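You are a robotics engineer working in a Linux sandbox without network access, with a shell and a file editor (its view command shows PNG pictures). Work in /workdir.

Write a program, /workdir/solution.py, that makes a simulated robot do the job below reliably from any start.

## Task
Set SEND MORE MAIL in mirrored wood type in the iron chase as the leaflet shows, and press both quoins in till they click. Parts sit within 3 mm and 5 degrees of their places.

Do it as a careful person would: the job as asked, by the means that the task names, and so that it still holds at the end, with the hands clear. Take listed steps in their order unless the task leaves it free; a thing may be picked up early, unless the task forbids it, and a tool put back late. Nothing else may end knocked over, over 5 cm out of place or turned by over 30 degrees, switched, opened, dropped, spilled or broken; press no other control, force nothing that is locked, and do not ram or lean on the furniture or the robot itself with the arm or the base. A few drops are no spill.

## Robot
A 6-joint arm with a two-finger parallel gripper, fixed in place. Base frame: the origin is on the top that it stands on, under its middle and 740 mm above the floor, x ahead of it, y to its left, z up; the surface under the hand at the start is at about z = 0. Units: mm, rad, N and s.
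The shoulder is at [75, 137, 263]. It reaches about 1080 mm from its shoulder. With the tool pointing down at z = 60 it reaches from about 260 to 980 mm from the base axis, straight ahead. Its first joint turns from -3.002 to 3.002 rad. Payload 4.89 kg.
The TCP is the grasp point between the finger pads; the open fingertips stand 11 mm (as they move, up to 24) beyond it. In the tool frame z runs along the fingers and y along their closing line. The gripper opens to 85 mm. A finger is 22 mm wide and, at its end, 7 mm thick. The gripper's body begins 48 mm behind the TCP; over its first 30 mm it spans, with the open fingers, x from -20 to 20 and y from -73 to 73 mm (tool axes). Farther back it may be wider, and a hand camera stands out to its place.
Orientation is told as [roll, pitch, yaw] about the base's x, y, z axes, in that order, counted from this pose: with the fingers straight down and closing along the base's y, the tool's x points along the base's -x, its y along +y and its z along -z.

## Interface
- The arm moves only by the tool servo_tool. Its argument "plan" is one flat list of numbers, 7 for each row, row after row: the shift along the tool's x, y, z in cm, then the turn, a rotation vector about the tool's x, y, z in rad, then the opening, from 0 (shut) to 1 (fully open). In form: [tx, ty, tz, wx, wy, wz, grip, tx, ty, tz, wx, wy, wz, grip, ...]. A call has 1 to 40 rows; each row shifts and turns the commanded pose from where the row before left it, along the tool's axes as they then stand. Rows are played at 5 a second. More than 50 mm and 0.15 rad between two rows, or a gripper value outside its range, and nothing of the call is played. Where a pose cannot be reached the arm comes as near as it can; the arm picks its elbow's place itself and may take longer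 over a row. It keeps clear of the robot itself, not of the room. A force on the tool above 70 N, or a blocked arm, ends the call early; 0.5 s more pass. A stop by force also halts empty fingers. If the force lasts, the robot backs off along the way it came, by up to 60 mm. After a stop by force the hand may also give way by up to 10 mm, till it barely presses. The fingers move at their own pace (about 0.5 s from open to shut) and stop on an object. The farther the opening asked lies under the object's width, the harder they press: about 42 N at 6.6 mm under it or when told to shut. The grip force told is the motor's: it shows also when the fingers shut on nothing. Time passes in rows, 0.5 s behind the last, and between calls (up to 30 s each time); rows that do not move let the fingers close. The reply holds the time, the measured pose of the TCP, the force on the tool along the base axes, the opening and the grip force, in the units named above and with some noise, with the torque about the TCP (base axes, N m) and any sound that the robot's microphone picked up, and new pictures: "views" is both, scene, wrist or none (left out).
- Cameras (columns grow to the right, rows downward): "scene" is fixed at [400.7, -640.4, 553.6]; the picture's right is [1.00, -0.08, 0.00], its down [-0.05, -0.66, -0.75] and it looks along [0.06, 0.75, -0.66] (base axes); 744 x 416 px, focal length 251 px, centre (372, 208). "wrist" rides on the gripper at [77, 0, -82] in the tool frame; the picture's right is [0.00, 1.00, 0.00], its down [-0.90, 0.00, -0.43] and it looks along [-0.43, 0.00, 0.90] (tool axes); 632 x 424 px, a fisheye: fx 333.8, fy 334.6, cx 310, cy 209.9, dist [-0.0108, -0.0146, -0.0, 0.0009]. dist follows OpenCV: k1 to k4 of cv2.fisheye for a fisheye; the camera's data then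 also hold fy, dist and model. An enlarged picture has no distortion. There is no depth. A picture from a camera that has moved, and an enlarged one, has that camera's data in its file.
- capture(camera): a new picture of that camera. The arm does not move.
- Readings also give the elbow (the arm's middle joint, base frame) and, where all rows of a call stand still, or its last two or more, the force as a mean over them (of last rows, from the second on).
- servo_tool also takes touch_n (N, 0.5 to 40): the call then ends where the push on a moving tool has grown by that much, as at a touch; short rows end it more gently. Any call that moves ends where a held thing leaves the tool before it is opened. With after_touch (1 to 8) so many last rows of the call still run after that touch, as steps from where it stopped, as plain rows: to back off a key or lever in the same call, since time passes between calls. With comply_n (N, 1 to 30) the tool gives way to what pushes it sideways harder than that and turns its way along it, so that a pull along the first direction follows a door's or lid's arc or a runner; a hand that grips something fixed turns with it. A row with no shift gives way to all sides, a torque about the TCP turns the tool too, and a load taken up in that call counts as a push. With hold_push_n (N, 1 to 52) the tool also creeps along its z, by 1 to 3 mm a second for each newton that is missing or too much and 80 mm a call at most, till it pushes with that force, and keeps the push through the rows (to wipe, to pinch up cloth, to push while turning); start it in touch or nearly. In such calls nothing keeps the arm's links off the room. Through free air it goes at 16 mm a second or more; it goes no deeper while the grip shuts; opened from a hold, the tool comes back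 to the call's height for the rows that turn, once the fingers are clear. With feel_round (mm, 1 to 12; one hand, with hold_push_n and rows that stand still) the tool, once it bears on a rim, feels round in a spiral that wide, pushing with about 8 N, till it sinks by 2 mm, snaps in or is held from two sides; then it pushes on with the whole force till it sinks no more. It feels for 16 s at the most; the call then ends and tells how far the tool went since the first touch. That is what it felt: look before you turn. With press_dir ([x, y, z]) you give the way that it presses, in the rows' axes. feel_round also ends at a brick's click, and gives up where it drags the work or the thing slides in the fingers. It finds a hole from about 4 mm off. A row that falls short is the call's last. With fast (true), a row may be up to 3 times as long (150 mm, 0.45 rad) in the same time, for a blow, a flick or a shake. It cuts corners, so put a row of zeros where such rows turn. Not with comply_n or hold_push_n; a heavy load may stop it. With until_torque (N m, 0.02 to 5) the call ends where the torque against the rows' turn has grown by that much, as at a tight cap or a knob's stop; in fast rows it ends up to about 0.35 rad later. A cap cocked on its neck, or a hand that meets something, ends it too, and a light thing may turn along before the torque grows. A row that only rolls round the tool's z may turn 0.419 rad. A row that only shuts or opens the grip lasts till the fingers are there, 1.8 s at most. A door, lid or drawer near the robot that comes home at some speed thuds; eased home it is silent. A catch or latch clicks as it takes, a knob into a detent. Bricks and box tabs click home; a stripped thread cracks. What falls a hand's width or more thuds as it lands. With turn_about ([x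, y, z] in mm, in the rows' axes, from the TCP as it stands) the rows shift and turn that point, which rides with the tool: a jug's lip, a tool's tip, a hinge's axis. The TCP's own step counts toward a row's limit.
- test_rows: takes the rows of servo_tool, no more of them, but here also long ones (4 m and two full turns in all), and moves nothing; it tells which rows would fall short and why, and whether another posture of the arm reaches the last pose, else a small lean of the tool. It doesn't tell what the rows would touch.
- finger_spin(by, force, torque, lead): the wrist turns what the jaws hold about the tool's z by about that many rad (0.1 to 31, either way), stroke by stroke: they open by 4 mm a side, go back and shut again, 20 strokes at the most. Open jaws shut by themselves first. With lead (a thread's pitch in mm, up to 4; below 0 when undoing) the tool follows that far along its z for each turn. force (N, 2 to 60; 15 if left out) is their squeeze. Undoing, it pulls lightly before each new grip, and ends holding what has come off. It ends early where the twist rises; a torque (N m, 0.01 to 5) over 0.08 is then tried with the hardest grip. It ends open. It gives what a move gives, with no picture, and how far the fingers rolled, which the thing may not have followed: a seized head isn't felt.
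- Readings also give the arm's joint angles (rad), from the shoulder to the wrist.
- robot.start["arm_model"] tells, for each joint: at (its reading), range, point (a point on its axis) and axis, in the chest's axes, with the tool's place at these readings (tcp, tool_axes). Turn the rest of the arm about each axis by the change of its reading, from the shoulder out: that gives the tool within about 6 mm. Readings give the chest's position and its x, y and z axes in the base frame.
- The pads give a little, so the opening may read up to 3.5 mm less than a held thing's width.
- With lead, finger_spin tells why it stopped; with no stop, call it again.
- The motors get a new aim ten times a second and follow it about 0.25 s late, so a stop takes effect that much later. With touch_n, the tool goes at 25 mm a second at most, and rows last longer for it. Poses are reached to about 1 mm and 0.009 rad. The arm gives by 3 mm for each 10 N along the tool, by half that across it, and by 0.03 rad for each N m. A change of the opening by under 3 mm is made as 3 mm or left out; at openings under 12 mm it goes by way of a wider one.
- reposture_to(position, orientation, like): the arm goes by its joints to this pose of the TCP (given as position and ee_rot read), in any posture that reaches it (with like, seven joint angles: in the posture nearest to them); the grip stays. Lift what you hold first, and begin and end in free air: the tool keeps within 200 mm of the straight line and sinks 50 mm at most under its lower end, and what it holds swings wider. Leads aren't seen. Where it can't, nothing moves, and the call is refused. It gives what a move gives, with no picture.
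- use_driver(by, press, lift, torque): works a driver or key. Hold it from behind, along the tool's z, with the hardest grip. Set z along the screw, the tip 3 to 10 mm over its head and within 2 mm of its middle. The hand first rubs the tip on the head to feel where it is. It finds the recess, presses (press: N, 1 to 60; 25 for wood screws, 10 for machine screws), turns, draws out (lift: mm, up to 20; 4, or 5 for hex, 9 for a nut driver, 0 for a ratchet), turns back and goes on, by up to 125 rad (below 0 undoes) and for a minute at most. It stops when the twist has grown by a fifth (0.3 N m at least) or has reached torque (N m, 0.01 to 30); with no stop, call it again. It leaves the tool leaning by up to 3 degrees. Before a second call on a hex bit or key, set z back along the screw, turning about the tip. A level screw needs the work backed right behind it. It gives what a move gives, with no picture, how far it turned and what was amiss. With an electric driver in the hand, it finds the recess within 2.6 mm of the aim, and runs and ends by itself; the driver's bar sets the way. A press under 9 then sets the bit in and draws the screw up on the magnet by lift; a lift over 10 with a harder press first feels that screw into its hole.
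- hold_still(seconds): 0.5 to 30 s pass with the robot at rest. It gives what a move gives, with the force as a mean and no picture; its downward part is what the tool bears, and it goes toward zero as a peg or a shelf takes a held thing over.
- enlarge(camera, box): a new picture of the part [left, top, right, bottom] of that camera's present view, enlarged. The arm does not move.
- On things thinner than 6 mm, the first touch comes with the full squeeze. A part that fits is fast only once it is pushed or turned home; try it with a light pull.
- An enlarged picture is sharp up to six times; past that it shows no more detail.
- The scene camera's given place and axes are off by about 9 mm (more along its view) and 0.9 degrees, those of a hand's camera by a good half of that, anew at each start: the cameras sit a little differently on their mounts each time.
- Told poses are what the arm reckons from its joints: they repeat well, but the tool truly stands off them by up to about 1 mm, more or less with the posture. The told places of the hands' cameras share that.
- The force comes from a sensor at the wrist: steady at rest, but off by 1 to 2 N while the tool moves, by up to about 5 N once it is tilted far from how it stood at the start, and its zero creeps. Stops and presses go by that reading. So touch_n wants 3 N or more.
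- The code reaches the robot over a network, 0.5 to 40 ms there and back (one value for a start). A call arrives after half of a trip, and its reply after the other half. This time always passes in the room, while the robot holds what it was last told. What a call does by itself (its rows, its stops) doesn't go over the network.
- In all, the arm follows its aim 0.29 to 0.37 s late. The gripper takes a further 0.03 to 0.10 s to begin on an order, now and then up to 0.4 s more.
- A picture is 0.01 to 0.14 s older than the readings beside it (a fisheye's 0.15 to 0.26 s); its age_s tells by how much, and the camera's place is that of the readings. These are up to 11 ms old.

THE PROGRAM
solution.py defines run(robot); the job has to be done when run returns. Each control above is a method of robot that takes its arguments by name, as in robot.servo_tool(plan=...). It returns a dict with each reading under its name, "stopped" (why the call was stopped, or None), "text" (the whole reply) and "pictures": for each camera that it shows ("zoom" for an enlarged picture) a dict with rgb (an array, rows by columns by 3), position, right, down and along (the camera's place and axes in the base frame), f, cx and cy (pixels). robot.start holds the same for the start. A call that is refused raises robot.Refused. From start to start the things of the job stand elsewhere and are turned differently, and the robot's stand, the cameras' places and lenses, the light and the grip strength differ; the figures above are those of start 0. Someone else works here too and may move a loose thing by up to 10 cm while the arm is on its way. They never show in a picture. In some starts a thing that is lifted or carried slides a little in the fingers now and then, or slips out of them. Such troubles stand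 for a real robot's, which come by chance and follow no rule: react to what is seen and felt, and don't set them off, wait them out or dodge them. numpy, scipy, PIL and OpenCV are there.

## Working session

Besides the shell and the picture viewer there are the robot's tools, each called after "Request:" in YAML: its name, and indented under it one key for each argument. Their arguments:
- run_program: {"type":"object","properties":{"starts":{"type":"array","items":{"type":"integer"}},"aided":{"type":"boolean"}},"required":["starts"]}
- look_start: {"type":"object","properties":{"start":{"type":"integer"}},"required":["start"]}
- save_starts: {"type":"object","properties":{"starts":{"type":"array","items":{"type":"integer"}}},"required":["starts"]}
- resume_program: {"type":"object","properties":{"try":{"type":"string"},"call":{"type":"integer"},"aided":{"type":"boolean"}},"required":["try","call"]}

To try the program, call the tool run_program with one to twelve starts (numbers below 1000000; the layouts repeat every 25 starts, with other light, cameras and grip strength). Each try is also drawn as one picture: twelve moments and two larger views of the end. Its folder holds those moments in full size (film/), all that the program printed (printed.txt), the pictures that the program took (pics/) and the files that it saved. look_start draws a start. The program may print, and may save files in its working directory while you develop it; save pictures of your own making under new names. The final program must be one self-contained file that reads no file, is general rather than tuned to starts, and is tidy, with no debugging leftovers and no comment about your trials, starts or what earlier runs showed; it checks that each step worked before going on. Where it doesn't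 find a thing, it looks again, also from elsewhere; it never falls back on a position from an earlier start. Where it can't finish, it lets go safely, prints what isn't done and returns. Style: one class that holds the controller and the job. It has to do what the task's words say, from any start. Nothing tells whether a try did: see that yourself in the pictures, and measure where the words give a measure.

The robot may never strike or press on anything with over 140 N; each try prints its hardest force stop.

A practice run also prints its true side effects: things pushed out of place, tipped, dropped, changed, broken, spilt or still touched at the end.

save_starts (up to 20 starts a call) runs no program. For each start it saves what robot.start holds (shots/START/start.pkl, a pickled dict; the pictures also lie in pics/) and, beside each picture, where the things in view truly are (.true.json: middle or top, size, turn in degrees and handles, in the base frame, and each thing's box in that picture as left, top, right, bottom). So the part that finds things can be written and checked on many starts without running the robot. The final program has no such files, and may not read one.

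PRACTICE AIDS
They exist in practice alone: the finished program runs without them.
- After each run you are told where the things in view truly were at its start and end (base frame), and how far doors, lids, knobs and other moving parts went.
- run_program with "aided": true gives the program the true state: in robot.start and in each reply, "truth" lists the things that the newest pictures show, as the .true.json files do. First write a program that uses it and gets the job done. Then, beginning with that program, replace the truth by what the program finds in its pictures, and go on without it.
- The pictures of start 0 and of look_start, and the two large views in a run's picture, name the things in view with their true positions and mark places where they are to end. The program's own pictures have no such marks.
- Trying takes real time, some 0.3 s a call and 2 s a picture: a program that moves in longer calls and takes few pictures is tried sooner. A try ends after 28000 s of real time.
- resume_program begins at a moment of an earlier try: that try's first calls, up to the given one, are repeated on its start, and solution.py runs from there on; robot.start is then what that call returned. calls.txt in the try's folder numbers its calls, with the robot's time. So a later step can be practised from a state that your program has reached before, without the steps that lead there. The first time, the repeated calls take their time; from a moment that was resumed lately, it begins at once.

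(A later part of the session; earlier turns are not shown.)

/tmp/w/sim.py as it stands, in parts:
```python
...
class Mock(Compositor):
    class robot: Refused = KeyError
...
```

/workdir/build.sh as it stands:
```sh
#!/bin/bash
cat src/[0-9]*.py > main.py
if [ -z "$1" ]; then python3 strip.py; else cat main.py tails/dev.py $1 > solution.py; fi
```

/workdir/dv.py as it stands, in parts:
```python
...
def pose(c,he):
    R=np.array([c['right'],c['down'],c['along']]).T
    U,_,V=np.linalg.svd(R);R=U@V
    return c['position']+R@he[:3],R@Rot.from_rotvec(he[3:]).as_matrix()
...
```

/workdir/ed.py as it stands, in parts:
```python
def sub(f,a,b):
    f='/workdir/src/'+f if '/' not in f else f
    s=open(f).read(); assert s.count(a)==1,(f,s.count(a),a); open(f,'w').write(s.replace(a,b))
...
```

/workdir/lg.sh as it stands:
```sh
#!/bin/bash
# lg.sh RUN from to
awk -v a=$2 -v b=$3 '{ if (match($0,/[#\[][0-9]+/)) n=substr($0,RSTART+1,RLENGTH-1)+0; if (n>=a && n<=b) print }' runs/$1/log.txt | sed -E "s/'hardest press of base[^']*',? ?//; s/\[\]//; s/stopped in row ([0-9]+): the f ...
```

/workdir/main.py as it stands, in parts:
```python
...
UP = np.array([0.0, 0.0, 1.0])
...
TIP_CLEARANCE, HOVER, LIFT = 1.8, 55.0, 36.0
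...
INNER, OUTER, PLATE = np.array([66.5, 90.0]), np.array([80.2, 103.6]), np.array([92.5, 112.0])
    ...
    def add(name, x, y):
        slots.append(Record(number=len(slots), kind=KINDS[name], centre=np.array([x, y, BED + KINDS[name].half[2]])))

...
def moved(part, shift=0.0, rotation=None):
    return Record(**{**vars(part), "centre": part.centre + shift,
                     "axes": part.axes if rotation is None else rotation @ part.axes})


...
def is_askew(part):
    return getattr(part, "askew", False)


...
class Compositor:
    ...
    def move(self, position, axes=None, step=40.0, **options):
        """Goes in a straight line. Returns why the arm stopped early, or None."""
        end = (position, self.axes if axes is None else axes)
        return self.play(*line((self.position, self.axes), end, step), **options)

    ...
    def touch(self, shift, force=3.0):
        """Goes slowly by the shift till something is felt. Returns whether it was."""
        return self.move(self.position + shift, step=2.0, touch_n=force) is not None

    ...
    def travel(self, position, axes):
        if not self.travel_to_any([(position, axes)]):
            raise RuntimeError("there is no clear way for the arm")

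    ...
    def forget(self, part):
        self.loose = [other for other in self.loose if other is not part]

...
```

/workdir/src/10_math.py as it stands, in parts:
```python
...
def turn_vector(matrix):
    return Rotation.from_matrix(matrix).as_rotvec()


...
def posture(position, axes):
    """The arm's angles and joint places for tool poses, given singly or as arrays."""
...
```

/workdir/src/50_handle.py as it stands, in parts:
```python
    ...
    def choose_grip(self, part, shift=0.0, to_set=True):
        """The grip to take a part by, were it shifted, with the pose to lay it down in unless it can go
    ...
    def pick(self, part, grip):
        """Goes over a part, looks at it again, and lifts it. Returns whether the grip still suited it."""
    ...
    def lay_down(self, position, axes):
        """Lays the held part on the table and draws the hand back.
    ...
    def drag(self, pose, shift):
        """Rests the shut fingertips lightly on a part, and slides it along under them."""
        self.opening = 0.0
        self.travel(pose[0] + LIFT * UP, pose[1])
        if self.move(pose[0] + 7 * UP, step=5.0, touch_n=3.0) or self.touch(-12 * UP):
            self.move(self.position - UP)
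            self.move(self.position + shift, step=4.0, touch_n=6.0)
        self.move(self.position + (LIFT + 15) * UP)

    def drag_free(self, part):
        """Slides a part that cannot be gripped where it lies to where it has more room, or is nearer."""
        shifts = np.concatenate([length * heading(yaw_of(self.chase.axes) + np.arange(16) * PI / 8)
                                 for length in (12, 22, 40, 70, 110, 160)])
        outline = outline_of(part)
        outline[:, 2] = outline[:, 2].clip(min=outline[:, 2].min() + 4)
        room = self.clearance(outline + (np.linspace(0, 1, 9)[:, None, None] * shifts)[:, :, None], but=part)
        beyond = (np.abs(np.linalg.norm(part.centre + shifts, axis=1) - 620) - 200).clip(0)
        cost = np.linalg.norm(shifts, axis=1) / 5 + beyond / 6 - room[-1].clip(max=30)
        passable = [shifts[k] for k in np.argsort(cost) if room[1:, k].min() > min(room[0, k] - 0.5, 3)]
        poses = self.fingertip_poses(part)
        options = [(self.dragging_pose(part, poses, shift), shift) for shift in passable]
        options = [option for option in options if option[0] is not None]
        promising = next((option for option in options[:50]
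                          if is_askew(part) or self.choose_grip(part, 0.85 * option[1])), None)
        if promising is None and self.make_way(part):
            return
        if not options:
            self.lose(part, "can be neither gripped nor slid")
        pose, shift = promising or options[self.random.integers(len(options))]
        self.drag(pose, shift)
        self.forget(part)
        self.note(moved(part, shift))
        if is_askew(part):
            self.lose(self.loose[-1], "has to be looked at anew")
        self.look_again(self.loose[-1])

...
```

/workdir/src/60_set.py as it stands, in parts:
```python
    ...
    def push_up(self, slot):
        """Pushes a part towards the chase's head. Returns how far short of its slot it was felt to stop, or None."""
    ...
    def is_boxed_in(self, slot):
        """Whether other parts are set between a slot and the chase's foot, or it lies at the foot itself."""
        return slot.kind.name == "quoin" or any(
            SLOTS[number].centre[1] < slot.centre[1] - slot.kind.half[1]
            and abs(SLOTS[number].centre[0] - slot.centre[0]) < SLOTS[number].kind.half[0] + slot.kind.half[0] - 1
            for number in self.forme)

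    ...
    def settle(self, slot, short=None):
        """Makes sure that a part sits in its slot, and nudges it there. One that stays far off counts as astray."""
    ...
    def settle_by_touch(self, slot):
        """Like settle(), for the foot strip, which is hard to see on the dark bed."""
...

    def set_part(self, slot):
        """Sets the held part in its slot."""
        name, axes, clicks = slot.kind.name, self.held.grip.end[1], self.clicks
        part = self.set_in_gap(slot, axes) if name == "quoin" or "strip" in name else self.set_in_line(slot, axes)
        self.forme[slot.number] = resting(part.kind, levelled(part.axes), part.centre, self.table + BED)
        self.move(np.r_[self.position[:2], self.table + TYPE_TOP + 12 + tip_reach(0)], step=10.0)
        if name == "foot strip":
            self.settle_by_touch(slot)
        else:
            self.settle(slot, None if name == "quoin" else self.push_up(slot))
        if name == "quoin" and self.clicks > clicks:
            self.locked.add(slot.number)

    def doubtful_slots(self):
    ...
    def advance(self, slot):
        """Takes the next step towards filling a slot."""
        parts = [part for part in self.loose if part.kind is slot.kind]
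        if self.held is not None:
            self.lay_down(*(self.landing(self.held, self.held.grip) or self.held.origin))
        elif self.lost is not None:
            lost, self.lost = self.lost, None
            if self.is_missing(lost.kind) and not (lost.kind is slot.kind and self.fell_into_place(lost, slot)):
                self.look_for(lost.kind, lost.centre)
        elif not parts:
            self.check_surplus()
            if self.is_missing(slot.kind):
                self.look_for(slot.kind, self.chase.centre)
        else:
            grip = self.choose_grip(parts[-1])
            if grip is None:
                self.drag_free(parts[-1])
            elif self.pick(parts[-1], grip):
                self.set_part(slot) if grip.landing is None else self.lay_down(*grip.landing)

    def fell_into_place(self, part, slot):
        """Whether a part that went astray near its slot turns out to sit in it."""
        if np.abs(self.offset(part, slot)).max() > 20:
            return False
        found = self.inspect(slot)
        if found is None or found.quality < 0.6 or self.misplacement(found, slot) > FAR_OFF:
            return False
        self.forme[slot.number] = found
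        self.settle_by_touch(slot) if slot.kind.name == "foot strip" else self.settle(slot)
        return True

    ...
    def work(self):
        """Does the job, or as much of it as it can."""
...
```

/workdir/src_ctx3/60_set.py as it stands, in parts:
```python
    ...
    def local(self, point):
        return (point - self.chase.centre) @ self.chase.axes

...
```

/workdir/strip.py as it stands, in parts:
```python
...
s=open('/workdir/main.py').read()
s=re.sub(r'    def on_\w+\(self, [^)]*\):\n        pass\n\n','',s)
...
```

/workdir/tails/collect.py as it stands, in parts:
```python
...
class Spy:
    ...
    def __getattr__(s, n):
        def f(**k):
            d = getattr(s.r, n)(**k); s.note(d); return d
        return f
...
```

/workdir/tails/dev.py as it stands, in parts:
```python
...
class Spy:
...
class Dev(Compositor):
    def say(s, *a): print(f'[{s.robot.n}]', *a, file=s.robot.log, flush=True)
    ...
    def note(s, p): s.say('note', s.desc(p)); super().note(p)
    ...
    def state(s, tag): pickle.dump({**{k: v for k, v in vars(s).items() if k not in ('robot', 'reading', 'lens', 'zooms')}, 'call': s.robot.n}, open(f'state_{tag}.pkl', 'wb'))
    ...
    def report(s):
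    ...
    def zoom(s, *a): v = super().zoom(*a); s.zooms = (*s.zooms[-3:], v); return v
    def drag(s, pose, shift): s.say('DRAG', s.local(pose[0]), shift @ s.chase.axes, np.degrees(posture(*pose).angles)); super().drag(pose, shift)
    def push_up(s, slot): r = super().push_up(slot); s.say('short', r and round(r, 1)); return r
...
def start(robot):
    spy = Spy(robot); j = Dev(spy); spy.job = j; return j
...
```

View /workdir/runs/042_start28/film.png

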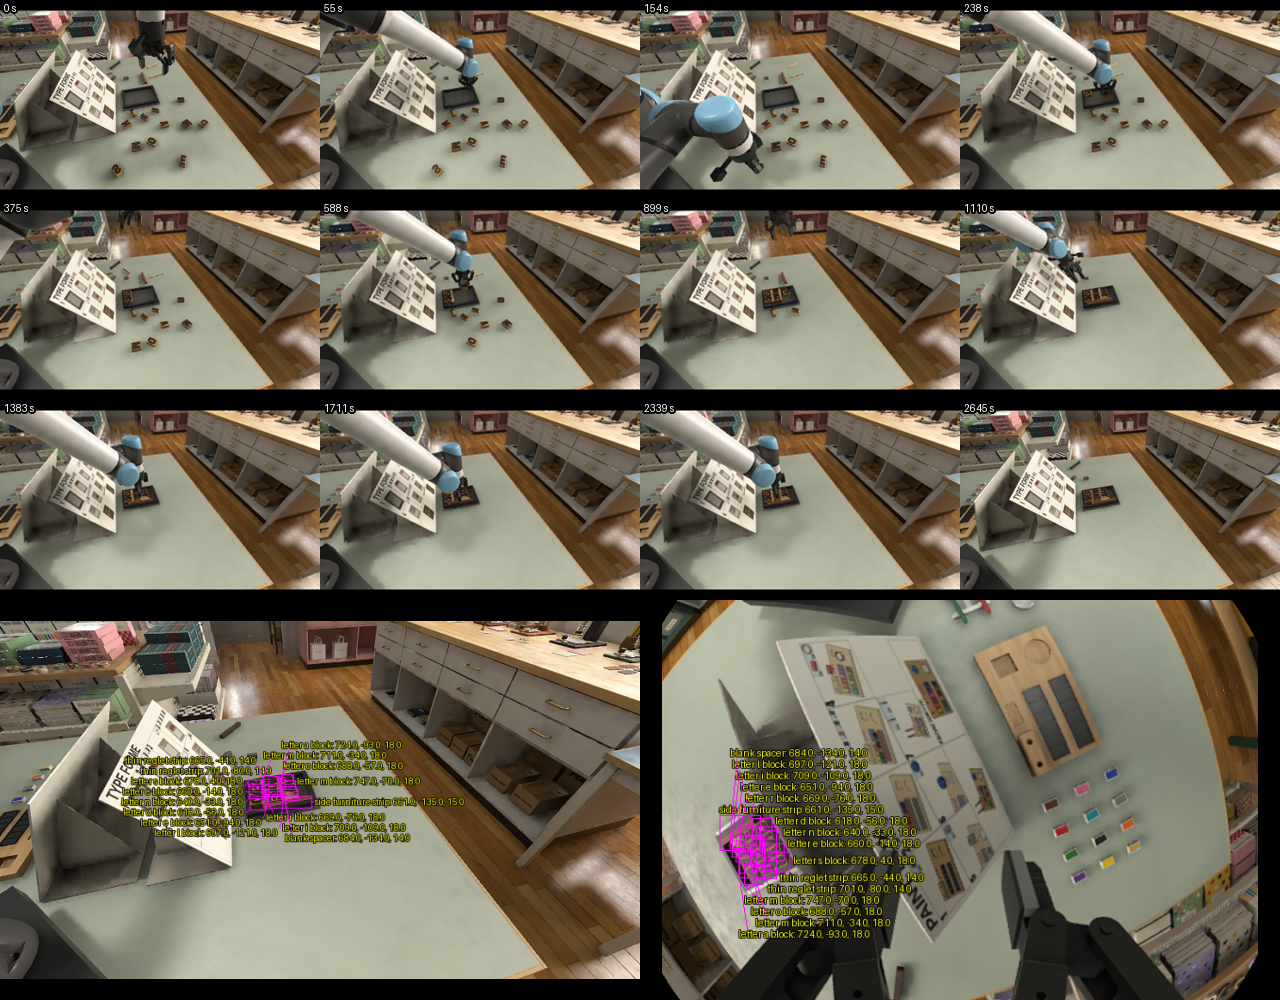

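```bash
cd /workdir && ./lg.sh 042_start28 232 290 200 | grep -v "enlarge$\|capture$" | grep -v "^ #" ; echo ----; ./lg.sh 042_start32 88 125 170 | grep -v "enlarge$\|capture$" | head -40; echo ---; ./lg.sh 042_start34 915 960 190 | grep -v "enlarge$\|capture$" | head -40
```

```text
[233] STUDY reglet at [348.6 52.9 8. ] up [0. 0. 1.] yaw 23.4 q 0.98 -> reglet at [348.8 53. 8. ] up [-0. 0. 1.] yaw 23.5 q 0.90 False TRUE thin regl [349.2 52.7 8. ] yaw 23 tilt 0 size [114.0, 8.0, 1
[233] note reglet at [348.8 53. 8. ] up [-0. 0. 1.] yaw 23.5 q 0.90
[233] grip reglet at [348.8 53. 8. ] up [-0. 0. 1.] yaw 23.5 q 0.90 (array([4.7, -0. , 0. , 116.2]), 0.0, np.float64(22.5), None) 0.0s
[235] note reglet at [347.8 52.3 8. ] up [-0. 0. 1.] yaw 23.3 q 0.96
[255] short 0.5
[257] INSPECT reglet off [0.2 0.4 0. ] yaw 0.0 q 0.9
[257] FILL 5 M
[257] grip M at [-327.4 65. 10. ] up [0. 0. 1.] yaw 177.1 q 0.81 (array([-54.8, 0. , 0. , 83. ]), 0.0, np.float64(56.0), None) 0.0s
[259] note M at [-328.2 64.2 10. ] up [0. 0. 1.] yaw 178.8 q 0.85
[264] TROUBLE the M was not gripped properly
[266] FILL 5 M
[277] STUDY M at [-262.1 70.4 10. ] up [0. 0. 1.] yaw 180.0 q 0.77 -> M at [-261.9 70. 10. ] up [0. 0. 1.] yaw -179.8 q 0.81 False TRUE letter m [-261.7 70. 12. ] yaw 179 tilt 0 size [35.0, 42.0, 23.0
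[277] note M at [-261.9 70. 10. ] up [0. 0. 1.] yaw -179.8 q 0.81
[277] grip M at [-261.9 70. 10. ] up [0. 0. 1.] yaw -179.8 q 0.81 (array([-46.1, 0. , -0. , -91.3]), 0.0, np.float64(56.0), None) 0.0s
[279] note M at [-261.9 70. 10. ] up [0. 0. 1.] yaw -179.8 q 0.85
[286] INJECT M [-140.7 -13.3 75.2]
[286] TROUBLE the arm was stopped on its way: the held thing left the tool
[287] FILL 5 M
----
[89] FILL 0 S
[89] grip S at [-326.1 114.1 10. ] up [0. 0. 1.] yaw -97.4 q 0.80 (array([-34.8, -11.5, 3.6, 17.3]), np.float64(0.20943951023931956), np.float64(41.0), array([170.4, -124
 #90 t139 rows29 [-342.6 115.2 81. ] F [0.1, 0.6, -0.1] op 40.8 0.0 
[91] note S at [-324.9 112.8 10. ] up [0. 0. 1.] yaw -97.2 q 0.79
 #92 t140 rows1 [-335.5 113.4 53.8] F [0.4, 0.0, -0.4] op 40.8 0.1 
 #93 t142 rows6 T [-330.1 113.3 27.2] F [-0.3, 0.2, -0.1] op 40.8 0.0 
 #94 t143 rows1 [-330.2 113.2 27.3] F [-0.2, 0.3, 0.4] op 26.8 40.7 
 #95 t144 rows2 [-330.1 113.3 27.3] F [-0.2, 0.5, 0.5] op 26.8 40.8 
 #96 t146 rows3 [-330. 113.2 63.7] F [0.5, 0.5, -0.9] op 26.8 40.8 
 #97 t150 rows18 [170.6 -124.1 63. ] F [0.3, -1.2, -1.0] op 26.8 41.0 
 #98 t152 rows7 [170.4 -124.4 36.5] F [0.5, -0.2, 0.4] op 35.6 0.1 
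 #99 t154 rows3 [170.4 -124.4 36.5] F [0.5, 0.0, 0.3] op 27.3 40.8 
[99] INJECT S [170.4 -124.4 36.5]
[99] TROUBLE something was in the way of the S
 #100 t155 rows3 [170.4 -124.4 36.5] F [0.4, 0.1, 0.2] op 27.3 40.6 
 #101 t156 rows2 [170.5 -124.3 56.2] F [0.3, 0.3, -1.3] op 27.3 40.8 
[101] FILL 0 S
 #102 t160 rows16 [-250. 16.3 61.9] F [-0.1, 0.4, -0.6] op 26.8 50.0 
 #103 t162 rows6 T [-251.1 17.2 40.3] F [0.0, 0.3, 0.9] op 26.8 50.3 ['STOP6
 #104 t163 rows1 [-251. 17.2 40.2] F [-0.2, 0.5, 0.4] op 40.8 0.2 
 #105 t164 rows2 [-251. 17.2 40.2] F [0.0, 0.1, 0.6] op 40.8 0.1 
[105] note S at [-245.8 17.3 10. ] up [0. -0. 1.] yaw -89.7 q 0.00
 #106 t166 rows4 [-262.6 17.3 94.1] F [0.2, 0.5, -0.7] op 40.8 0.0 
[106] TROUBLE the S has slid in the fingers
 #107 t167 rows3 [-262.5 17.2 93.9] F [0.3, 0.5, -1.0] op 40.8 0.1 
[107] FILL 0 S
 #108 t172 rows22 [-272.9 74.1 343.1] F [0.1, 1.1, -0.2] op 85.3 0.0 
[112] note L at [-218.2 -29.5 10. ] up [0. 0. 1.] yaw 50.2 q 0.76
 #115 t180 rows22 [-226.2 5.2 142.3] F [0.7, -1.1, -0.4] op 85.3 0.1 
 #117 t187 rows28 [-237. 16.3 144.6] F [0.7, 0.3, -0.6] op 85.3 0.1 
 #119 t192 rows21 [-263.5 -12.8 140. ] F [0.7, 0.4, 0.2] op 85.3 0.1 
[120] STUDY S at [-247.3 17.6 10. ] up [0. 0. 1.] yaw -90.5 q 0.78 -> S at [-247.1 17.4 10. ] up [0. 0. 1.] yaw -90.3 q 0.77 False TRUE letter s [-246.9 17.7 12.4] yaw -9
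[120] note S at [-247.1 17.4 10. ] up [0. 0. 1.] yaw -90.3 q 0.77
[120] grip S at [-247.1 17.4 10. ] up [0. 0. 1.] yaw -90.3 q 0.77 (array([-25.2, 0. , 0. , -69.9]), 0.0, np.float64(56.0), None) 0.0s
 #121 t199 rows12 [-246.7 18. 89. ] F [-0.2, 0.0, 0.1] op 56.4 0.0 
[122] note S at [-246.9 17.4 10. ] up [0. 0. 1.] yaw -90.3 q 0.81
 #123 t200 rows1 [-245.9 18. 61.3] F [0.0, -0.3, 0.1] op 56.4 0.0 
 #124 t202 rows6 T [-246.9 17.6 33.4] F [0.6, 0.1, 0.2] op 56.4 0.1 
 #125 t204 rows1 [-246.9 17.7 33.4] F [0.4, 0.2, 0.2] op 42.1 50.0 
---
 #915 t1453 rows1 [-212.4 -49.9 24.9] F [0.2, 0.1, 0.5] op 50.0 0.0 
 #916 t1454 rows2 [-212.4 -49.9 24.9] F [0.1, 0.0, 0.7] op 50.0 0.1 
[916] note quoin at [-210.2 -52.2 9. ] up [-0. 1. -0.] yaw 44.9 q 0.00
 #917 t1455 rows4 [-212.3 -49. 79.9] F [-0.2, -0.8, 0.2] op 50.0 0.0 
[917] grip quoin at [-210.2 -52.2 9. ] up [-0. 1. -0.] yaw 44.9 q 0.00 (array([-77.9, -40. , -22.6, -24.6]), np.float64(-0.7853981633975422), np.float64(50.0), array([-198.1, -64.4, 25.6])) 
 #918 t1459 rows15 [-169.8 -92.3 64.7] F [0.1, -0.4, -0.5] op 50.0 0.1 
[919] note quoin at [-210.4 -51.3 9. ] up [-0. 1. -0.] yaw 44.9 q 0.78
 #920 t1460 rows1 [-183.6 -77.9 45.5] F [1.0, -0.7, -1.0] op 50.0 0.0 
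 #921 t1462 rows6 T [-197.6 -64.1 25.7] F [0.5, -0.8, -1.5] op 50.0 0.0 
 #922 t1463 rows1 [-197.6 -64.2 26. ] F [1.0, -1.6, -0.1] op 36.0 29.4 
 #923 t1464 rows2 [-197.6 -64.2 26. ] F [0.7, -1.4, -0.5] op 36.0 29.1 
 #924 t1465 rows3 [-197.6 -64. 62.2] F [0.5, -0.5, -2.4] op 36.0 29.8 
 #925 t1471 rows29 [-197.4 -64. 61.7] F [0.6, -0.4, -1.4] op 36.0 29.9 
 #926 t1473 rows7 [-197.6 -64. 34.6] F [0.4, -0.9, -0.5] op 45.2 0.1 
 #927 t1475 rows3 [-197.5 -64.1 34.8] F [0.3, -0.7, 0.0] op 36.0 36.8 
[927] INJECT quoin [-197.5 -64.1 34.8]
[927] TROUBLE something was in the way of the quoin
 #928 t1477 rows3 [-197.5 -64.1 34.8] F [0.7, -0.6, -0.5] op 36.0 36.2 
 #929 t1478 rows2 [-197.7 -63.9 54.4] F [0.8, -0.4, -2.6] op 36.0 36.6 
[929] FILL 17 quoin
 #930 t1486 rows38 [-174.4 -210.9 60.5] F [-2.0, 2.3, 3.0] op 36.0 36.0 
 #931 t1488 rows6 T [-174.6 -211. 34.5] F [-1.5, 1.9, 5.6] op 36.0 36.2 
 #932 t1489 rows6 T [-174.7 -210.5 34.5] F [-2.0, 1.7, 5.7] op 36.0 36.2 ['STOP2
 #933 t1490 rows1 [-174.7 -210.5 34.5] F [-2.0, 2.2, 4.3] op 50.4 0.0 
 #934 t1491 rows2 [-174.7 -210.5 34.5] F [-2.1, 2.4, 4.3] op 50.4 0.0 
[934] note quoin at [-174.7 -227.4 7. ] up [-0. 0. 1.] yaw 0.1 q 0.00
 #935 t1492 rows4 [-174.4 -171.4 73.1] F [-1.5, 2.0, 3.8] op 50.8 0.0 
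[935] grip quoin at [-174.7 -227.4 7. ] up [-0. 0. 1.] yaw 0.1 q 0.00 (array([-85.5, -0. , -0. , 94.4]), 0.0, np.float64(32.0), None) 0.0s
 #936 t1498 rows24 [-174.4 -227. 95.5] F [0.5, 0.0, 0.6] op 31.6 0.1 
[937] TROUBLE the quoin is no longer where it was
 #938 t1499 rows3 [-174.4 -227.1 95.6] F [0.3, -0.3, 0.4] op 31.6 0.0 
[938] FILL 17 quoin
 #939 t1503 rows15 [-220.9 -211.1 343.7] F [0.4, -1.6, -0.2] op 85.2 0.0 
 #946 t1507 rows15 [-226.9 -224.5 125.3] F [1.3, -1.3, -0.9] op 85.2 0.0 
 #948 t1513 rows24 [-146.7 -227.4 135.4] F [-1.1, 0.9, 1.2] op 85.2 0.1 
 #950 t1516 rows16 [-200.6 -235.5 133.1] F [0.7, -0.8, 0.4] op 85.2 0.0 
[951] STUDY quoin at [-170.8 -208.1 9. ] up [0. 1. 0.] yaw 178.6 q 0.89 -> quoin at [-173.9 -209. 9. ] up [0. 1. -0.] yaw 178.7 q 0.75 False 
[951] note quoin at [-173.9 -209. 9. ] up [0. 1. -0.] yaw 178.7 q 0.75
[951] grip quoin at [-173.9 -209. 9. ] up [0. 1. -0.] yaw 178.7 q 0.75 (array([-83.7, 37.8, -4.6, 6. ]), np.float64(0.9075712110374751), np.float64(50.0), array([-191.3, -234.2, 24.6])) 0.1s
 #952 t1522 rows17 [-173.2 -157.6 70.6] F [-2.0, 2.2, 3.7] op 50.4 0.2 
```

```bash
cd /workdir && cat > /tmp/e3.py <<'EOF'
import sys; sys.path.insert(0,'/workdir')
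from ed import *
sub('50_handle.py','''        """Rests the shut fingertips lightly on a part, and slides it along under them."""
        self.opening = 0.0
        self.travel(pose[0] + LIFT * UP, pose[1])
        if self.move(pose[0] + 7 * UP, step=5.0, touch_n=3.0) or self.touch(-12 * UP):
            self.move(self.position - UP)
            self.move(self.position + shift, step=4.0, touch_n=6.0)
        self.move(self.position + (LIFT + 15) * UP)
''','''        """Rests the shut fingertips lightly on a part, and slides it along under them. Returns how far they went."""
        self.opening = 0.0
        self.travel(pose[0] + LIFT * UP, pose[1])
        if self.move(pose[0] + 7 * UP, step=5.0, touch_n=3.0) or self.touch(-12 * UP):
            self.move(self.position - UP)
            self.move(self.position + shift, step=4.0, touch_n=6.0)
        self.move(self.position + (LIFT + 15) * UP)
        return (self.position - pose[0]) * [1, 1, 0]
''')
sub('50_handle.py','''(np.linspace(0, 1, 9)[:, None, None] * shifts)''','''(np.linspace(0, 1, 21)[:, None, None] * shifts)''')
sub('50_handle.py','''        self.drag(pose, shift)
        self.forget(part)
        self.note(moved(part, shift))
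''','''        part.studied, shift = False, self.drag(pose, shift)
        self.forget(part)
        self.note(moved(part, shift))
''')
sub('60_set.py','''        if name == "foot strip":
            self.settle_by_touch(slot)
        else:
            self.settle(slot, None if name == "quoin" else self.push_up(slot))
        if name == "quoin" and self.clicks > clicks:
            self.locked.add(slot.number)
''','''        self.seat(slot)
        if name == "quoin" and self.clicks > clicks:
            self.locked.add(slot.number)
''')
sub('60_set.py','''    def set_part(self, slot):''','''    def seat(self, slot):
        """Brings a part that stands on the bed short of its slot home."""
        if slot.kind.name == "foot strip":
            self.settle_by_touch(slot)
        else:
            self.settle(slot, None if slot.kind.name == "quoin" else self.push_up(slot))

    def set_part(self, slot):''')
sub('60_set.py','''        else:
            grip = self.choose_grip(parts[-1])
            if grip is None:
                self.drag_free(parts[-1])
            elif self.pick(parts[-1], grip):
                self.set_part(slot) if grip.landing is None else self.lay_down(*grip.landing)

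''','''        else:
            self.bring_on(parts[-1], slot)

    def bring_on(self, part, slot):
        """Sets a loose part, or brings it to where and how it has to lie for that."""
        grip = self.choose_grip(part)
        if grip is None and self.is_in_line(part, slot):
            self.forget(part)
            self.forme[slot.number] = part
            self.seat(slot)
        elif grip is None:
            self.drag_free(part)
        elif not self.pick(part, grip):
            return
        elif grip.landing is None:
            self.set_part(slot)
        else:
            self.lay_down(*grip.landing)

    def is_in_line(self, part, slot):
        """Whether a loose part stands on the bed so that it can be pushed into its slot."""
        x, y, z = self.local(part.centre) - slot.centre
        turned = min(np.linalg.norm(turn_vector(self.chase.axes.T @ part.axes @ alike)) for alike in part.kind.alike)
        return not is_askew(part) and turned < 0.25 and abs(x) < 12 and -40 < y < 4 and z < 2

''')
sub('60_set.py','''        self.settle_by_touch(slot) if slot.kind.name == "foot strip" else self.settle(slot)
        return True''','''        self.seat(slot)
        return True''')
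sub('/workdir/tails/dev.py',"np.degrees(posture(*pose).angles)); super().drag(pose, shift)","np.degrees(posture(*pose).angles)); return super().drag(pose, shift)")
EOF
python3 /tmp/e3.py; ls runs/042_start28/state*; cat tails/r.py; ./lg.sh 042_start28 863 1100 190 | grep -v "^ #" | head -40
```

```text
runs/042_start28/state_end.pkl
runs/042_start28/state_s00.pkl
runs/042_start28/state_s01.pkl
runs/042_start28/state_s02.pkl
runs/042_start28/state_s03.pkl
runs/042_start28/state_s04.pkl
runs/042_start28/state_s05.pkl
runs/042_start28/state_s06.pkl
runs/042_start28/state_s07.pkl
runs/042_start28/state_s08.pkl
runs/042_start28/state_s09.pkl
runs/042_start28/state_s10.pkl
runs/042_start28/state_s11.pkl
runs/042_start28/state_s12.pkl
runs/042_start28/state_s13.pkl
runs/042_start28/state_s14.pkl
runs/042_start28/state_s15.pkl
def run(robot):
    j = resume(robot, 'STATE')
    j.survey = lambda: None
    try: j.work()
    except Abort as e: print('ABORT', e)
    finally: j.state('end'); j.report()
[863] note side strip at [-58. 17.2 14. ] up [0. -0. 1.] yaw -0.3 q 0.61
[863] TROUBLE the side strip could not be set
[864] FILL 15 side strip
[864] grip side strip at [-58. 17.2 14. ] up [0. -0. 1.] yaw -0.3 q 0.61 None 0.5s
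[864] DRAG [-58. 17.2 46.4] [-0. -22. 0.] [-24. 0. 0. 21.]
[870] note side strip at [-58. -4.8 14. ] up [0. -0. 1.] yaw -0.3 q 0.61
[871] note side strip at [-57.8 -8. 14. ] up [0. -0. 1.] yaw -0.1 q 0.61
[871] grip side strip at [-57.8 -8. 14. ] up [0. -0. 1.] yaw -0.1 q 0.61 None 0.5s
[871] DRAG [-57.8 -8. 46.4] [0. 12. 0.] [-24.9 0. 0. 20.1]
[877] note side strip at [-57.8 4. 14. ] up [0. -0. 1.] yaw -0.1 q 0.61
[878] note side strip at [-58.2 4. 14. ] up [0. -0. 1.] yaw -0.4 q 0.61
[878] grip side strip at [-58.2 4. 14. ] up [0. -0. 1.] yaw -0.4 q 0.61 None 0.5s
[878] DRAG [-58.2 4. 46.4] [-0. -22. 0.] [-24.5 0. 0. 20.5]
[884] note side strip at [-58.2 -18. 14. ] up [0. -0. 1.] yaw -0.4 q 0.61
[885] note side strip at [-57.7 -8.8 14. ] up [0. -0. 1.] yaw 0.2 q 0.63
[885] grip side strip at [-57.7 -8.8 14. ] up [0. -0. 1.] yaw 0.2 q 0.63 None 0.5s
[885] DRAG [-57.7 -8.8 46.4] [0. 22. 0.] [-24.9 0. 0. 20.1]
[891] note side strip at [-57.7 13.2 14. ] up [0. -0. 1.] yaw 0.2 q 0.63
[892] note side strip at [-57.7 16.5 14. ] up [0. -0. 1.] yaw 0.2 q 0.61
[892] grip side strip at [-57.7 16.5 14. ] up [0. -0. 1.] yaw 0.2 q 0.61 None 0.5s
[892] DRAG [-57.7 16.5 46.4] [-0. -12. 0.] [-24. 0. 0. 20.9]
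[898] note side strip at [-57.7 4.5 14. ] up [0. -0. 1.] yaw 0.2 q 0.61
[899] note side strip at [-57.7 2.1 14. ] up [0. -0. 1.] yaw 0.2 q 0.59
[899] grip side strip at [-57.7 2.1 14. ] up [0. -0. 1.] yaw 0.2 q 0.59 None 0.5s
[899] DRAG [-57.7 2.1 46.4] [0. 12. 0.] [-24.5 0. 0. 20.4]
[905] note side strip at [-57.7 14.1 14. ] up [0. -0. 1.] yaw 0.2 q 0.59
[906] note side strip at [-57. 18.1 14. ] up [0. -0. 1.] yaw -0.1 q 0.63
[906] grip side strip at [-57. 18.1 14. ] up [0. -0. 1.] yaw -0.1 q 0.63 None 0.5s
[906] DRAG [-59.2 18.1 46.4] [-147.8 -61.2 0. ] [-24.1 0. 0. 20.9]
[912] note side strip at [-204.8 -43.1 14. ] up [0. -0. 1.] yaw -0.1 q 0.63
[913] TROUBLE the side strip is no longer where it was
[914] FILL 15 side strip
[926] STUDY side strip at [-53. 7.4 14. ] up [0. 0. 1.] yaw -0.7 q 0.71 -> side strip at [-56.5 7.7 14. ] up [0. -0. 1.] yaw -0.1 q 0.62 False TRUE side furn [-56. 6.9 15. ] yaw -0 tilt 90 s
[926] note side strip at [-56.5 7.7 14. ] up [0. -0. 1.] yaw -0.1 q 0.62
[926] grip side strip at [-56.5 7.7 14. ] up [0. -0. 1.] yaw -0.1 q 0.62 None 0.5s
[926] DRAG [-58.7 7.7 46.4] [-147.8 -61.2 0. ] [-24.4 0. 0. 20.5]
[932] note side strip at [-204.3 -53.6 14. ] up [0. -0. 1.] yaw -0.1 q 0.62
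[933] note side strip at [-204.3 -53.6 14. ] up [0. -0. 1.] yaw -0.1 q 0.62
[933] grip side strip at [-204.3 -53.6 14. ] up [0. -0. 1.] yaw -0.1 q 0.62 (array([-40.2, 0. , 0. , 4.9]), 0.0, np.float64(31.0), None) 0.0s
[935] TROUBLE the side strip is no longer where it was
```

```bash
cd /workdir && cat > /tmp/e4.py <<'EOF'
import sys; sys.path.insert(0,'/workdir')
from ed import *
sub('60_set.py','''self.settle(slot, None if slot.kind.name == "quoin" else self.push_up(slot))''','''self.settle(slot, None if self.is_boxed_in(slot) else self.push_up(slot))''')
sub('/workdir/tails/r.py',"    j.survey = lambda: None\n","    j.get_bearings = j.calibrate = j.make_room = j.find_parts = lambda: None\n")
EOF
python3 /tmp/e4.py
cat > tails/drops2.py <<'EOF'
import zlib
class DropSpy(Spy):
    """drops a part that is being set, on its way down or at the end of the carry"""
    due = None; held = None; drops = 0
    def servo_tool(s, **k):
        j, f = s.job, Spy.__getattr__(s, 'servo_tool')
        if j.held is not s.held:
            s.held = j.held; s.due = None
            if j.held is not None and j.held.grip.landing is None and s.rng.random() < (0.2 if j.held.kind.face else 0.45): s.due = s.rng.integers(1, 3)
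        rows = np.array(k['plan']).reshape(-1, 7)
        if s.due is None: return f(**k)
        loc = j.local(np.array(j.reading['position']))
        if not (np.abs(loc[:2]) < INNER).all(): return f(**k)
        s.due -= 1
        if s.due > 0: return f(**k)
        s.due = None; s.drops += 1; shut = rows[0, 6]
        f(plan=([0.0] * 6 + [min(1, (j.held.opening + 9) / 85)]) * 3)
        d = f(plan=([0.0] * 6 + [shut]) * 3); d['stopped'] = 'the held thing left the tool'
        j.say('INJECT', j.held.kind.name, j.local(np.array(d['position']))); return d
def run(robot):
    spy = DropSpy(robot); j = Dev(spy); spy.job = j; spy.cap = 1900; j.troubles = -20
    spy.rng = np.random.default_rng(zlib.crc32(robot.start['pictures']['scene']['rgb'].tobytes()) + 1)
    try: j.work()
    except Abort as e: print('ABORT', e)
    finally: j.state('end'); j.report(); print('drops', spy.drops)
EOF
./build.sh tails/drops2.py; python3 -c "import solution"
```

```text
(no output)
```

Request:
run_program:
  starts: [25,26,29,31]
  aided: true

```text
start 25: the program ran to its end; ended at 1612 s after 1060 calls; force stops 0; side effects: none; picture: runs/043_start25/film.png
truly, at the start (base frame, mm): side furniture strip middle [917.0, -63.0, 8.0], turned 36.0 degrees; letter s block middle [747.0, -319.0, 12.0], turned -57.0 degrees; letter e block middle [719.0, -251.0, 12.0], turned -12.0 degrees; letter n block middle [663.0, -217.0, 12.0], turned 105.0 degrees; letter d block middle [506.0, -429.0, 12.0], turned -88.0 degrees; thin reglet strip middle [961.0, 187.0, 4.0], turned -137.0 degrees; letter m block middle [616.0, -515.0, 12.0], turned 96.0 degrees; letter o block middle [903.0, -315.0, 12.0], turned 99.0 degrees; letter r block middle [533.0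, -157.0, 12.0], turned -2.0 degrees; letter e block middle [896.0, -187.0, 12.0], turned -109.0 degrees; thin reglet strip middle [1081.0, -171.0, 4.0], turned 13.0 degrees; letter m block middle [583.0, -370.0, 12.0], turned 27.0 degrees; letter a block middle [381.0, -135.0, 12.0], turned 86.0 degrees; letter i block middle [611.0, -259.0, 12.0], turned 25.0 degrees; letter l block middle [819.0, -283.0, 12.0], turned 33.0 degrees; blank spacer middle [826.0, 119.0, 8.0], turned 146.0 degrees
truly, at the end (base frame, mm): side furniture strip middle [917.0, -63.0, 8.0], turned 36.0 degrees; letter s block middle [749.0, 4.0, 18.0], turned 45.0 degrees; letter e block middle [720.0, -96.0, 18.0], turned 44.0 degrees; letter n block middle [711.0, -33.0, 18.0], turned 45.0 degrees; letter d block middle [688.0, -57.0, 18.0], turned 45.0 degrees; thin reglet strip middle [735.0, -45.0, 14.0], turned -135.0 degrees; letter m block middle [616.0, -515.0, 12.0], turned 96.0 degrees; letter o block middle [759.0, -58.0, 18.0], turned 44.0 degrees; letter r block middle [739.0, -78.0, 18.0], turned 45.0 degrees; letter e block middle [731.0, -14.0, 18.0], turned 45.0 degrees; thin reglet strip middle [785.0, -104.0, 10.0], turned 25.0 degrees; letter m block middle [784.0, -37.0, 18.0], turned 44.0 degrees; letter a block middle [381.0, -135.0, 12.0], turned 86.0 degrees; letter i block middle [611.0, -259.0, 12.0], turned 25.0 degrees; letter l block middle [819.0, -283.0, 12.0], turned 33.0 degrees; blank spacer middle [826.0, 119.0, 8.0], turned 146.0 degrees
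239 the M is no longer where it was
407 the reglet slipped out of the fingers
434 the reglet was not gripped properly
461 the reglet was not gripped properly
483 the reglet or something beside it was in the way of the fingers
513 the reglet was not gripped properly
541 the reglet was not gripped properly
567 the reglet was not gripped properly
595 the reglet was not gripped properly
598 the reglet was not gripped properly
621 the reglet or something beside it was in the way of the fingers
646 the reglet or something beside it was in the way of the fingers
675 the reglet was not gripped properly
704 the reglet was not gripped properly
732 the reglet was not gripped properly
760 the reglet was not gripped properly
790 the reglet was not gripped properly
817 the reglet was not gripped properly
819 the reglet was not gripped properly
849 the reglet was not gripped properly
879 the reglet was not gripped properly
908 the reglet was not gripped properly
938 the reglet was not gripped properly
966 the reglet was not gripped properly
995 the reglet was not gripped properly
1025 the reglet was not gripped properly
1055 the reglet was not gripped properly
1057 the reglet was not gripped properly
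Not done: the reglet was not gripped properly.
Not set: reglet, M, A, I, L, spacer, side strip, foot strip, quoin, quoin. Quoins pressed home: 0 of 2.
16 checked; off: side>quoi 91.2,-17.6,-9 | m>quoi -374.8,-124.4,51 | thin>quoi 130.7,-210.0,-32 tilt90 | a>D -273.5,161.5,41 | i>side -173.6,-38.3,-20 | l>quoi -67.2,-103.9,-12 | blan>S 135.8,26.4,101
leans 0 drags 3
drops 1

start 26: the program ran to its end; ended at 1293 s after 760 calls; force stops 0; side effects: none; picture: runs/043_start26/film.png
truly, at the start (base frame, mm): side furniture strip middle [882.0, 378.0, 8.0], turned 21.0 degrees; letter s block middle [402.0, -379.0, 12.0], turned -103.0 degrees; letter e block middle [420.0, -295.0, 12.0], turned 138.0 degrees; letter n block middle [631.0, -315.0, 12.0], turned -145.0 degrees; letter d block middle [868.0, -95.0, 12.0], turned -112.0 degrees; thin reglet strip middle [838.0, 206.0, 4.0], turned -107.0 degrees; letter m block middle [321.0, -65.0, 12.0], turned -50.0 degrees; letter o block middle [588.0, -260.0, 12.0], turned -23.0 degrees; letter r block middle [533.0, -138.0, 12.0], turned -46.0 degrees; letter e block middle [411.0, -122.0, 12.0], turned 73.0 degrees; thin reglet strip middle [1019.0, -51.0, 4.0], turned -73.0 degrees; letter m block middle [478.0, -317.0, 12.0], turned -33.0 degrees; letter a block middle [667.0, -225.0, 12.0], turned -45.0 degrees; letter i block middle [787.0, -135.0, 12.0], turned 59.0 degrees; letter l block middle [600.0, -145.0, 12.0], turned 172.0 degrees; blank spacer middle [788.0, 110.0, 8.0], turned -12.0 degrees
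truly, at the end (base frame, mm): side furniture strip middle [637.0, -38.0, 14.0], turned 45.0 degrees; letter s block middle [678.0, 75.0, 18.0], turned 45.0 degrees; letter e block middle [660.0, 57.0, 18.0], turned 45.0 degrees; letter n block middle [640.0, 37.0, 18.0], turned -135.0 degrees; letter d block middle [618.0, 15.0, 18.0], turned 45.0 degrees; thin reglet strip middle [665.0, 26.0, 14.0], turned -135.0 degrees; letter m block middle [747.0, 1.0, 18.0], turned 45.0 degrees; letter o block middle [688.0, 14.0, 18.0], turned 45.0 degrees; letter r block middle [669.0, -6.0, 18.0], turned 45.0 degrees; letter e block middle [651.0, -23.0, 18.0], turned 45.0 degrees; thin reglet strip middle [701.0, -9.0, 14.0], turned 45.0 degrees; letter m block middle [711.0, 36.0, 18.0], turned 45.0 degrees; letter a block middle [724.0, -22.0, 18.0], turned 45.0 degrees; letter i block middle [708.0, -37.0, 18.0], turned 45.0 degrees; letter l block middle [696.0, -50.0, 18.0], turned 45.0 degrees; blank spacer middle [683.0, -62.0, 14.0], turned 45.0 degrees
348 the reglet is no longer where it was
414 the reglet slipped out of the fingers
602 the side strip slipped out of the fingers
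682 the quoin slipped out of the fingers
The forme is set, and both quoins have clicked home.
16 checked; off: 
leans 0 drags 5
drops 7

start 29: the program ran to its end; ended at 1592 s after 949 calls; force stops 0; side effects: none; picture: runs/043_start29/film.png
truly, at the start (base frame, mm): side furniture strip middle [394.0, -118.0, 8.0], turned -86.0 degrees; letter s block middle [438.0, -805.0, 12.0], turned 7.0 degrees; letter e block middle [458.0, -643.0, 12.0], turned -160.0 degrees; letter n block middle [516.0, -906.0, 12.0], turned -69.0 degrees; letter d block middle [110.0, -810.0, 12.0], turned 59.0 degrees; thin reglet strip middle [644.0, -250.0, 4.0], turned 76.0 degrees; letter m block middle [306.0, -612.0, 12.0], turned 145.0 degrees; letter o block middle [278.0, -720.0, 12.0], turned -56.0 degrees; letter r block middle [449.0, -889.0, 12.0], turned 170.0 degrees; letter e block middle [355.0, -925.0, 12.0], turned -174.0 degrees; thin reglet strip middle [363.0, -350.0, 4.0], turned -21.0 degrees; letter m block middle [392.0, -679.0, 12.0], turned -168.0 degrees; letter a block middle [353.0, -747.0, 12.0], turned -80.0 degrees; letter i block middle [514.0, -744.0, 12.0], turned 80.0 degrees; letter l block middle [539.0, -512.0, 12.0], turned 52.0 degrees; blank spacer middle [419.0, -258.0, 8.0], turned -115.0 degrees
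truly, at the end (base frame, mm): side furniture strip middle [327.0, -527.0, 14.0], turned -90.0 degrees; letter s block middle [276.0, -417.0, 18.0], turned 90.0 degrees; letter e block middle [276.0, -443.0, 18.0], turned 90.0 degrees; letter n block middle [276.0, -471.0, 18.0], turned -90.0 degrees; letter d block middle [276.0, -502.0, 18.0], turned 90.0 degrees; thin reglet strip middle [302.0, -461.0, 14.0], turned 90.0 degrees; letter m block middle [327.0, -421.0, 18.0], turned 90.0 degrees; letter o block middle [327.0, -453.0, 18.0], turned -90.0 degrees; letter r block middle [327.0, -481.0, 18.0], turned 90.0 degrees; letter e block middle [327.0, -506.0, 18.0], turned 90.0 degrees; thin reglet strip middle [352.0, -461.0, 14.0], turned 90.0 degrees; letter m block middle [377.0, -421.0, 18.0], turned 90.0 degrees; letter a block middle [377.0, -454.0, 18.0], turned 90.0 degrees; letter i block middle [377.0, -476.0, 18.0], turned 90.0 degrees; letter l block middle [377.0, -493.0, 18.0], turned 90.0 degrees; blank spacer middle [377.0, -511.0, 14.0], turned -90.0 degrees
269 the reglet slipped out of the fingers
433 something was in the way of the R
560 the M is no longer where it was
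772 the foot strip slipped out of the fingers
798 the foot strip was not gripped properly
914 the quoin slipped out of the fingers
The forme is set, and both quoins have clicked home.
16 checked; off: 
leans 0 drags 7
drops 6

start 31: the program ran to its end; ended at 1562 s after 917 calls; force stops 0; side effects: none; picture: runs/043_start31/film.png
truly, at the start (base frame, mm): side furniture strip middle [759.0, 325.0, 8.0], turned -166.0 degrees; letter s block middle [833.0, -245.0, 12.0], turned 30.0 degrees; letter e block middle [404.0, -181.0, 12.0], turned -81.0 degrees; letter n block middle [509.0, -300.0, 12.0], turned 77.0 degrees; letter d block middle [514.0, -392.0, 12.0], turned 12.0 degrees; thin reglet strip middle [856.0, 177.0, 4.0], turned 80.0 degrees; letter m block middle [316.0, -334.0, 12.0], turned 59.0 degrees; letter o block middle [389.0, -373.0, 12.0], turned 56.0 degrees; letter r block middle [613.0, -211.0, 12.0], turned 126.0 degrees; letter e block middle [668.0, -293.0, 12.0], turned 98.0 degrees; thin reglet strip middle [962.0, -100.0, 4.0], turned -59.0 degrees; letter m block middle [554.0, -182.0, 12.0], turned -85.0 degrees; letter a block middle [436.0, -257.0, 12.0], turned 94.0 degrees; letter i block middle [605.0, -346.0, 12.0], turned 62.0 degrees; letter l block middle [707.0, -407.0, 12.0], turned 62.0 degrees; blank spacer middle [905.0, 328.0, 8.0], turned -61.0 degrees
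truly, at the end (base frame, mm): side furniture strip middle [637.0, -109.0, 14.0], turned -135.0 degrees; letter s block middle [678.0, 4.0, 18.0], turned 45.0 degrees; letter e block middle [660.0, -14.0, 18.0], turned 45.0 degrees; letter n block middle [640.0, -33.0, 18.0], turned 45.0 degrees; letter d block middle [618.0, -56.0, 18.0], turned 45.0 degrees; thin reglet strip middle [701.0, -80.0, 14.0], turned -135.0 degrees; letter m block middle [711.0, -34.0, 18.0], turned 45.0 degrees; letter o block middle [688.0, -57.0, 18.0], turned 45.0 degrees; letter r block middle [669.0, -76.0, 18.0], turned 45.0 degrees; letter e block middle [651.0, -94.0, 18.0], turned 45.0 degrees; thin reglet strip middle [665.0, -44.0, 14.0], turned 45.0 degrees; letter m block middle [747.0, -70.0, 18.0], turned 45.0 degrees; letter a block middle [724.0, -93.0, 18.0], turned 45.0 degrees; letter i block middle [708.0, -108.0, 18.0], turned 45.0 degrees; letter l block middle [696.0, -120.0, 18.0], turned 45.0 degrees; blank spacer middle [683.0, -133.0, 14.0], turned 45.0 degrees
515 the I slipped out of the fingers
675 the side strip slipped out of the fingers
727 the foot strip does not lie against the type
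860 the quoin slipped out of the fingers
The forme is set, and both quoins have clicked home.
16 checked; off: 
leans 0 drags 10
drops 5
```

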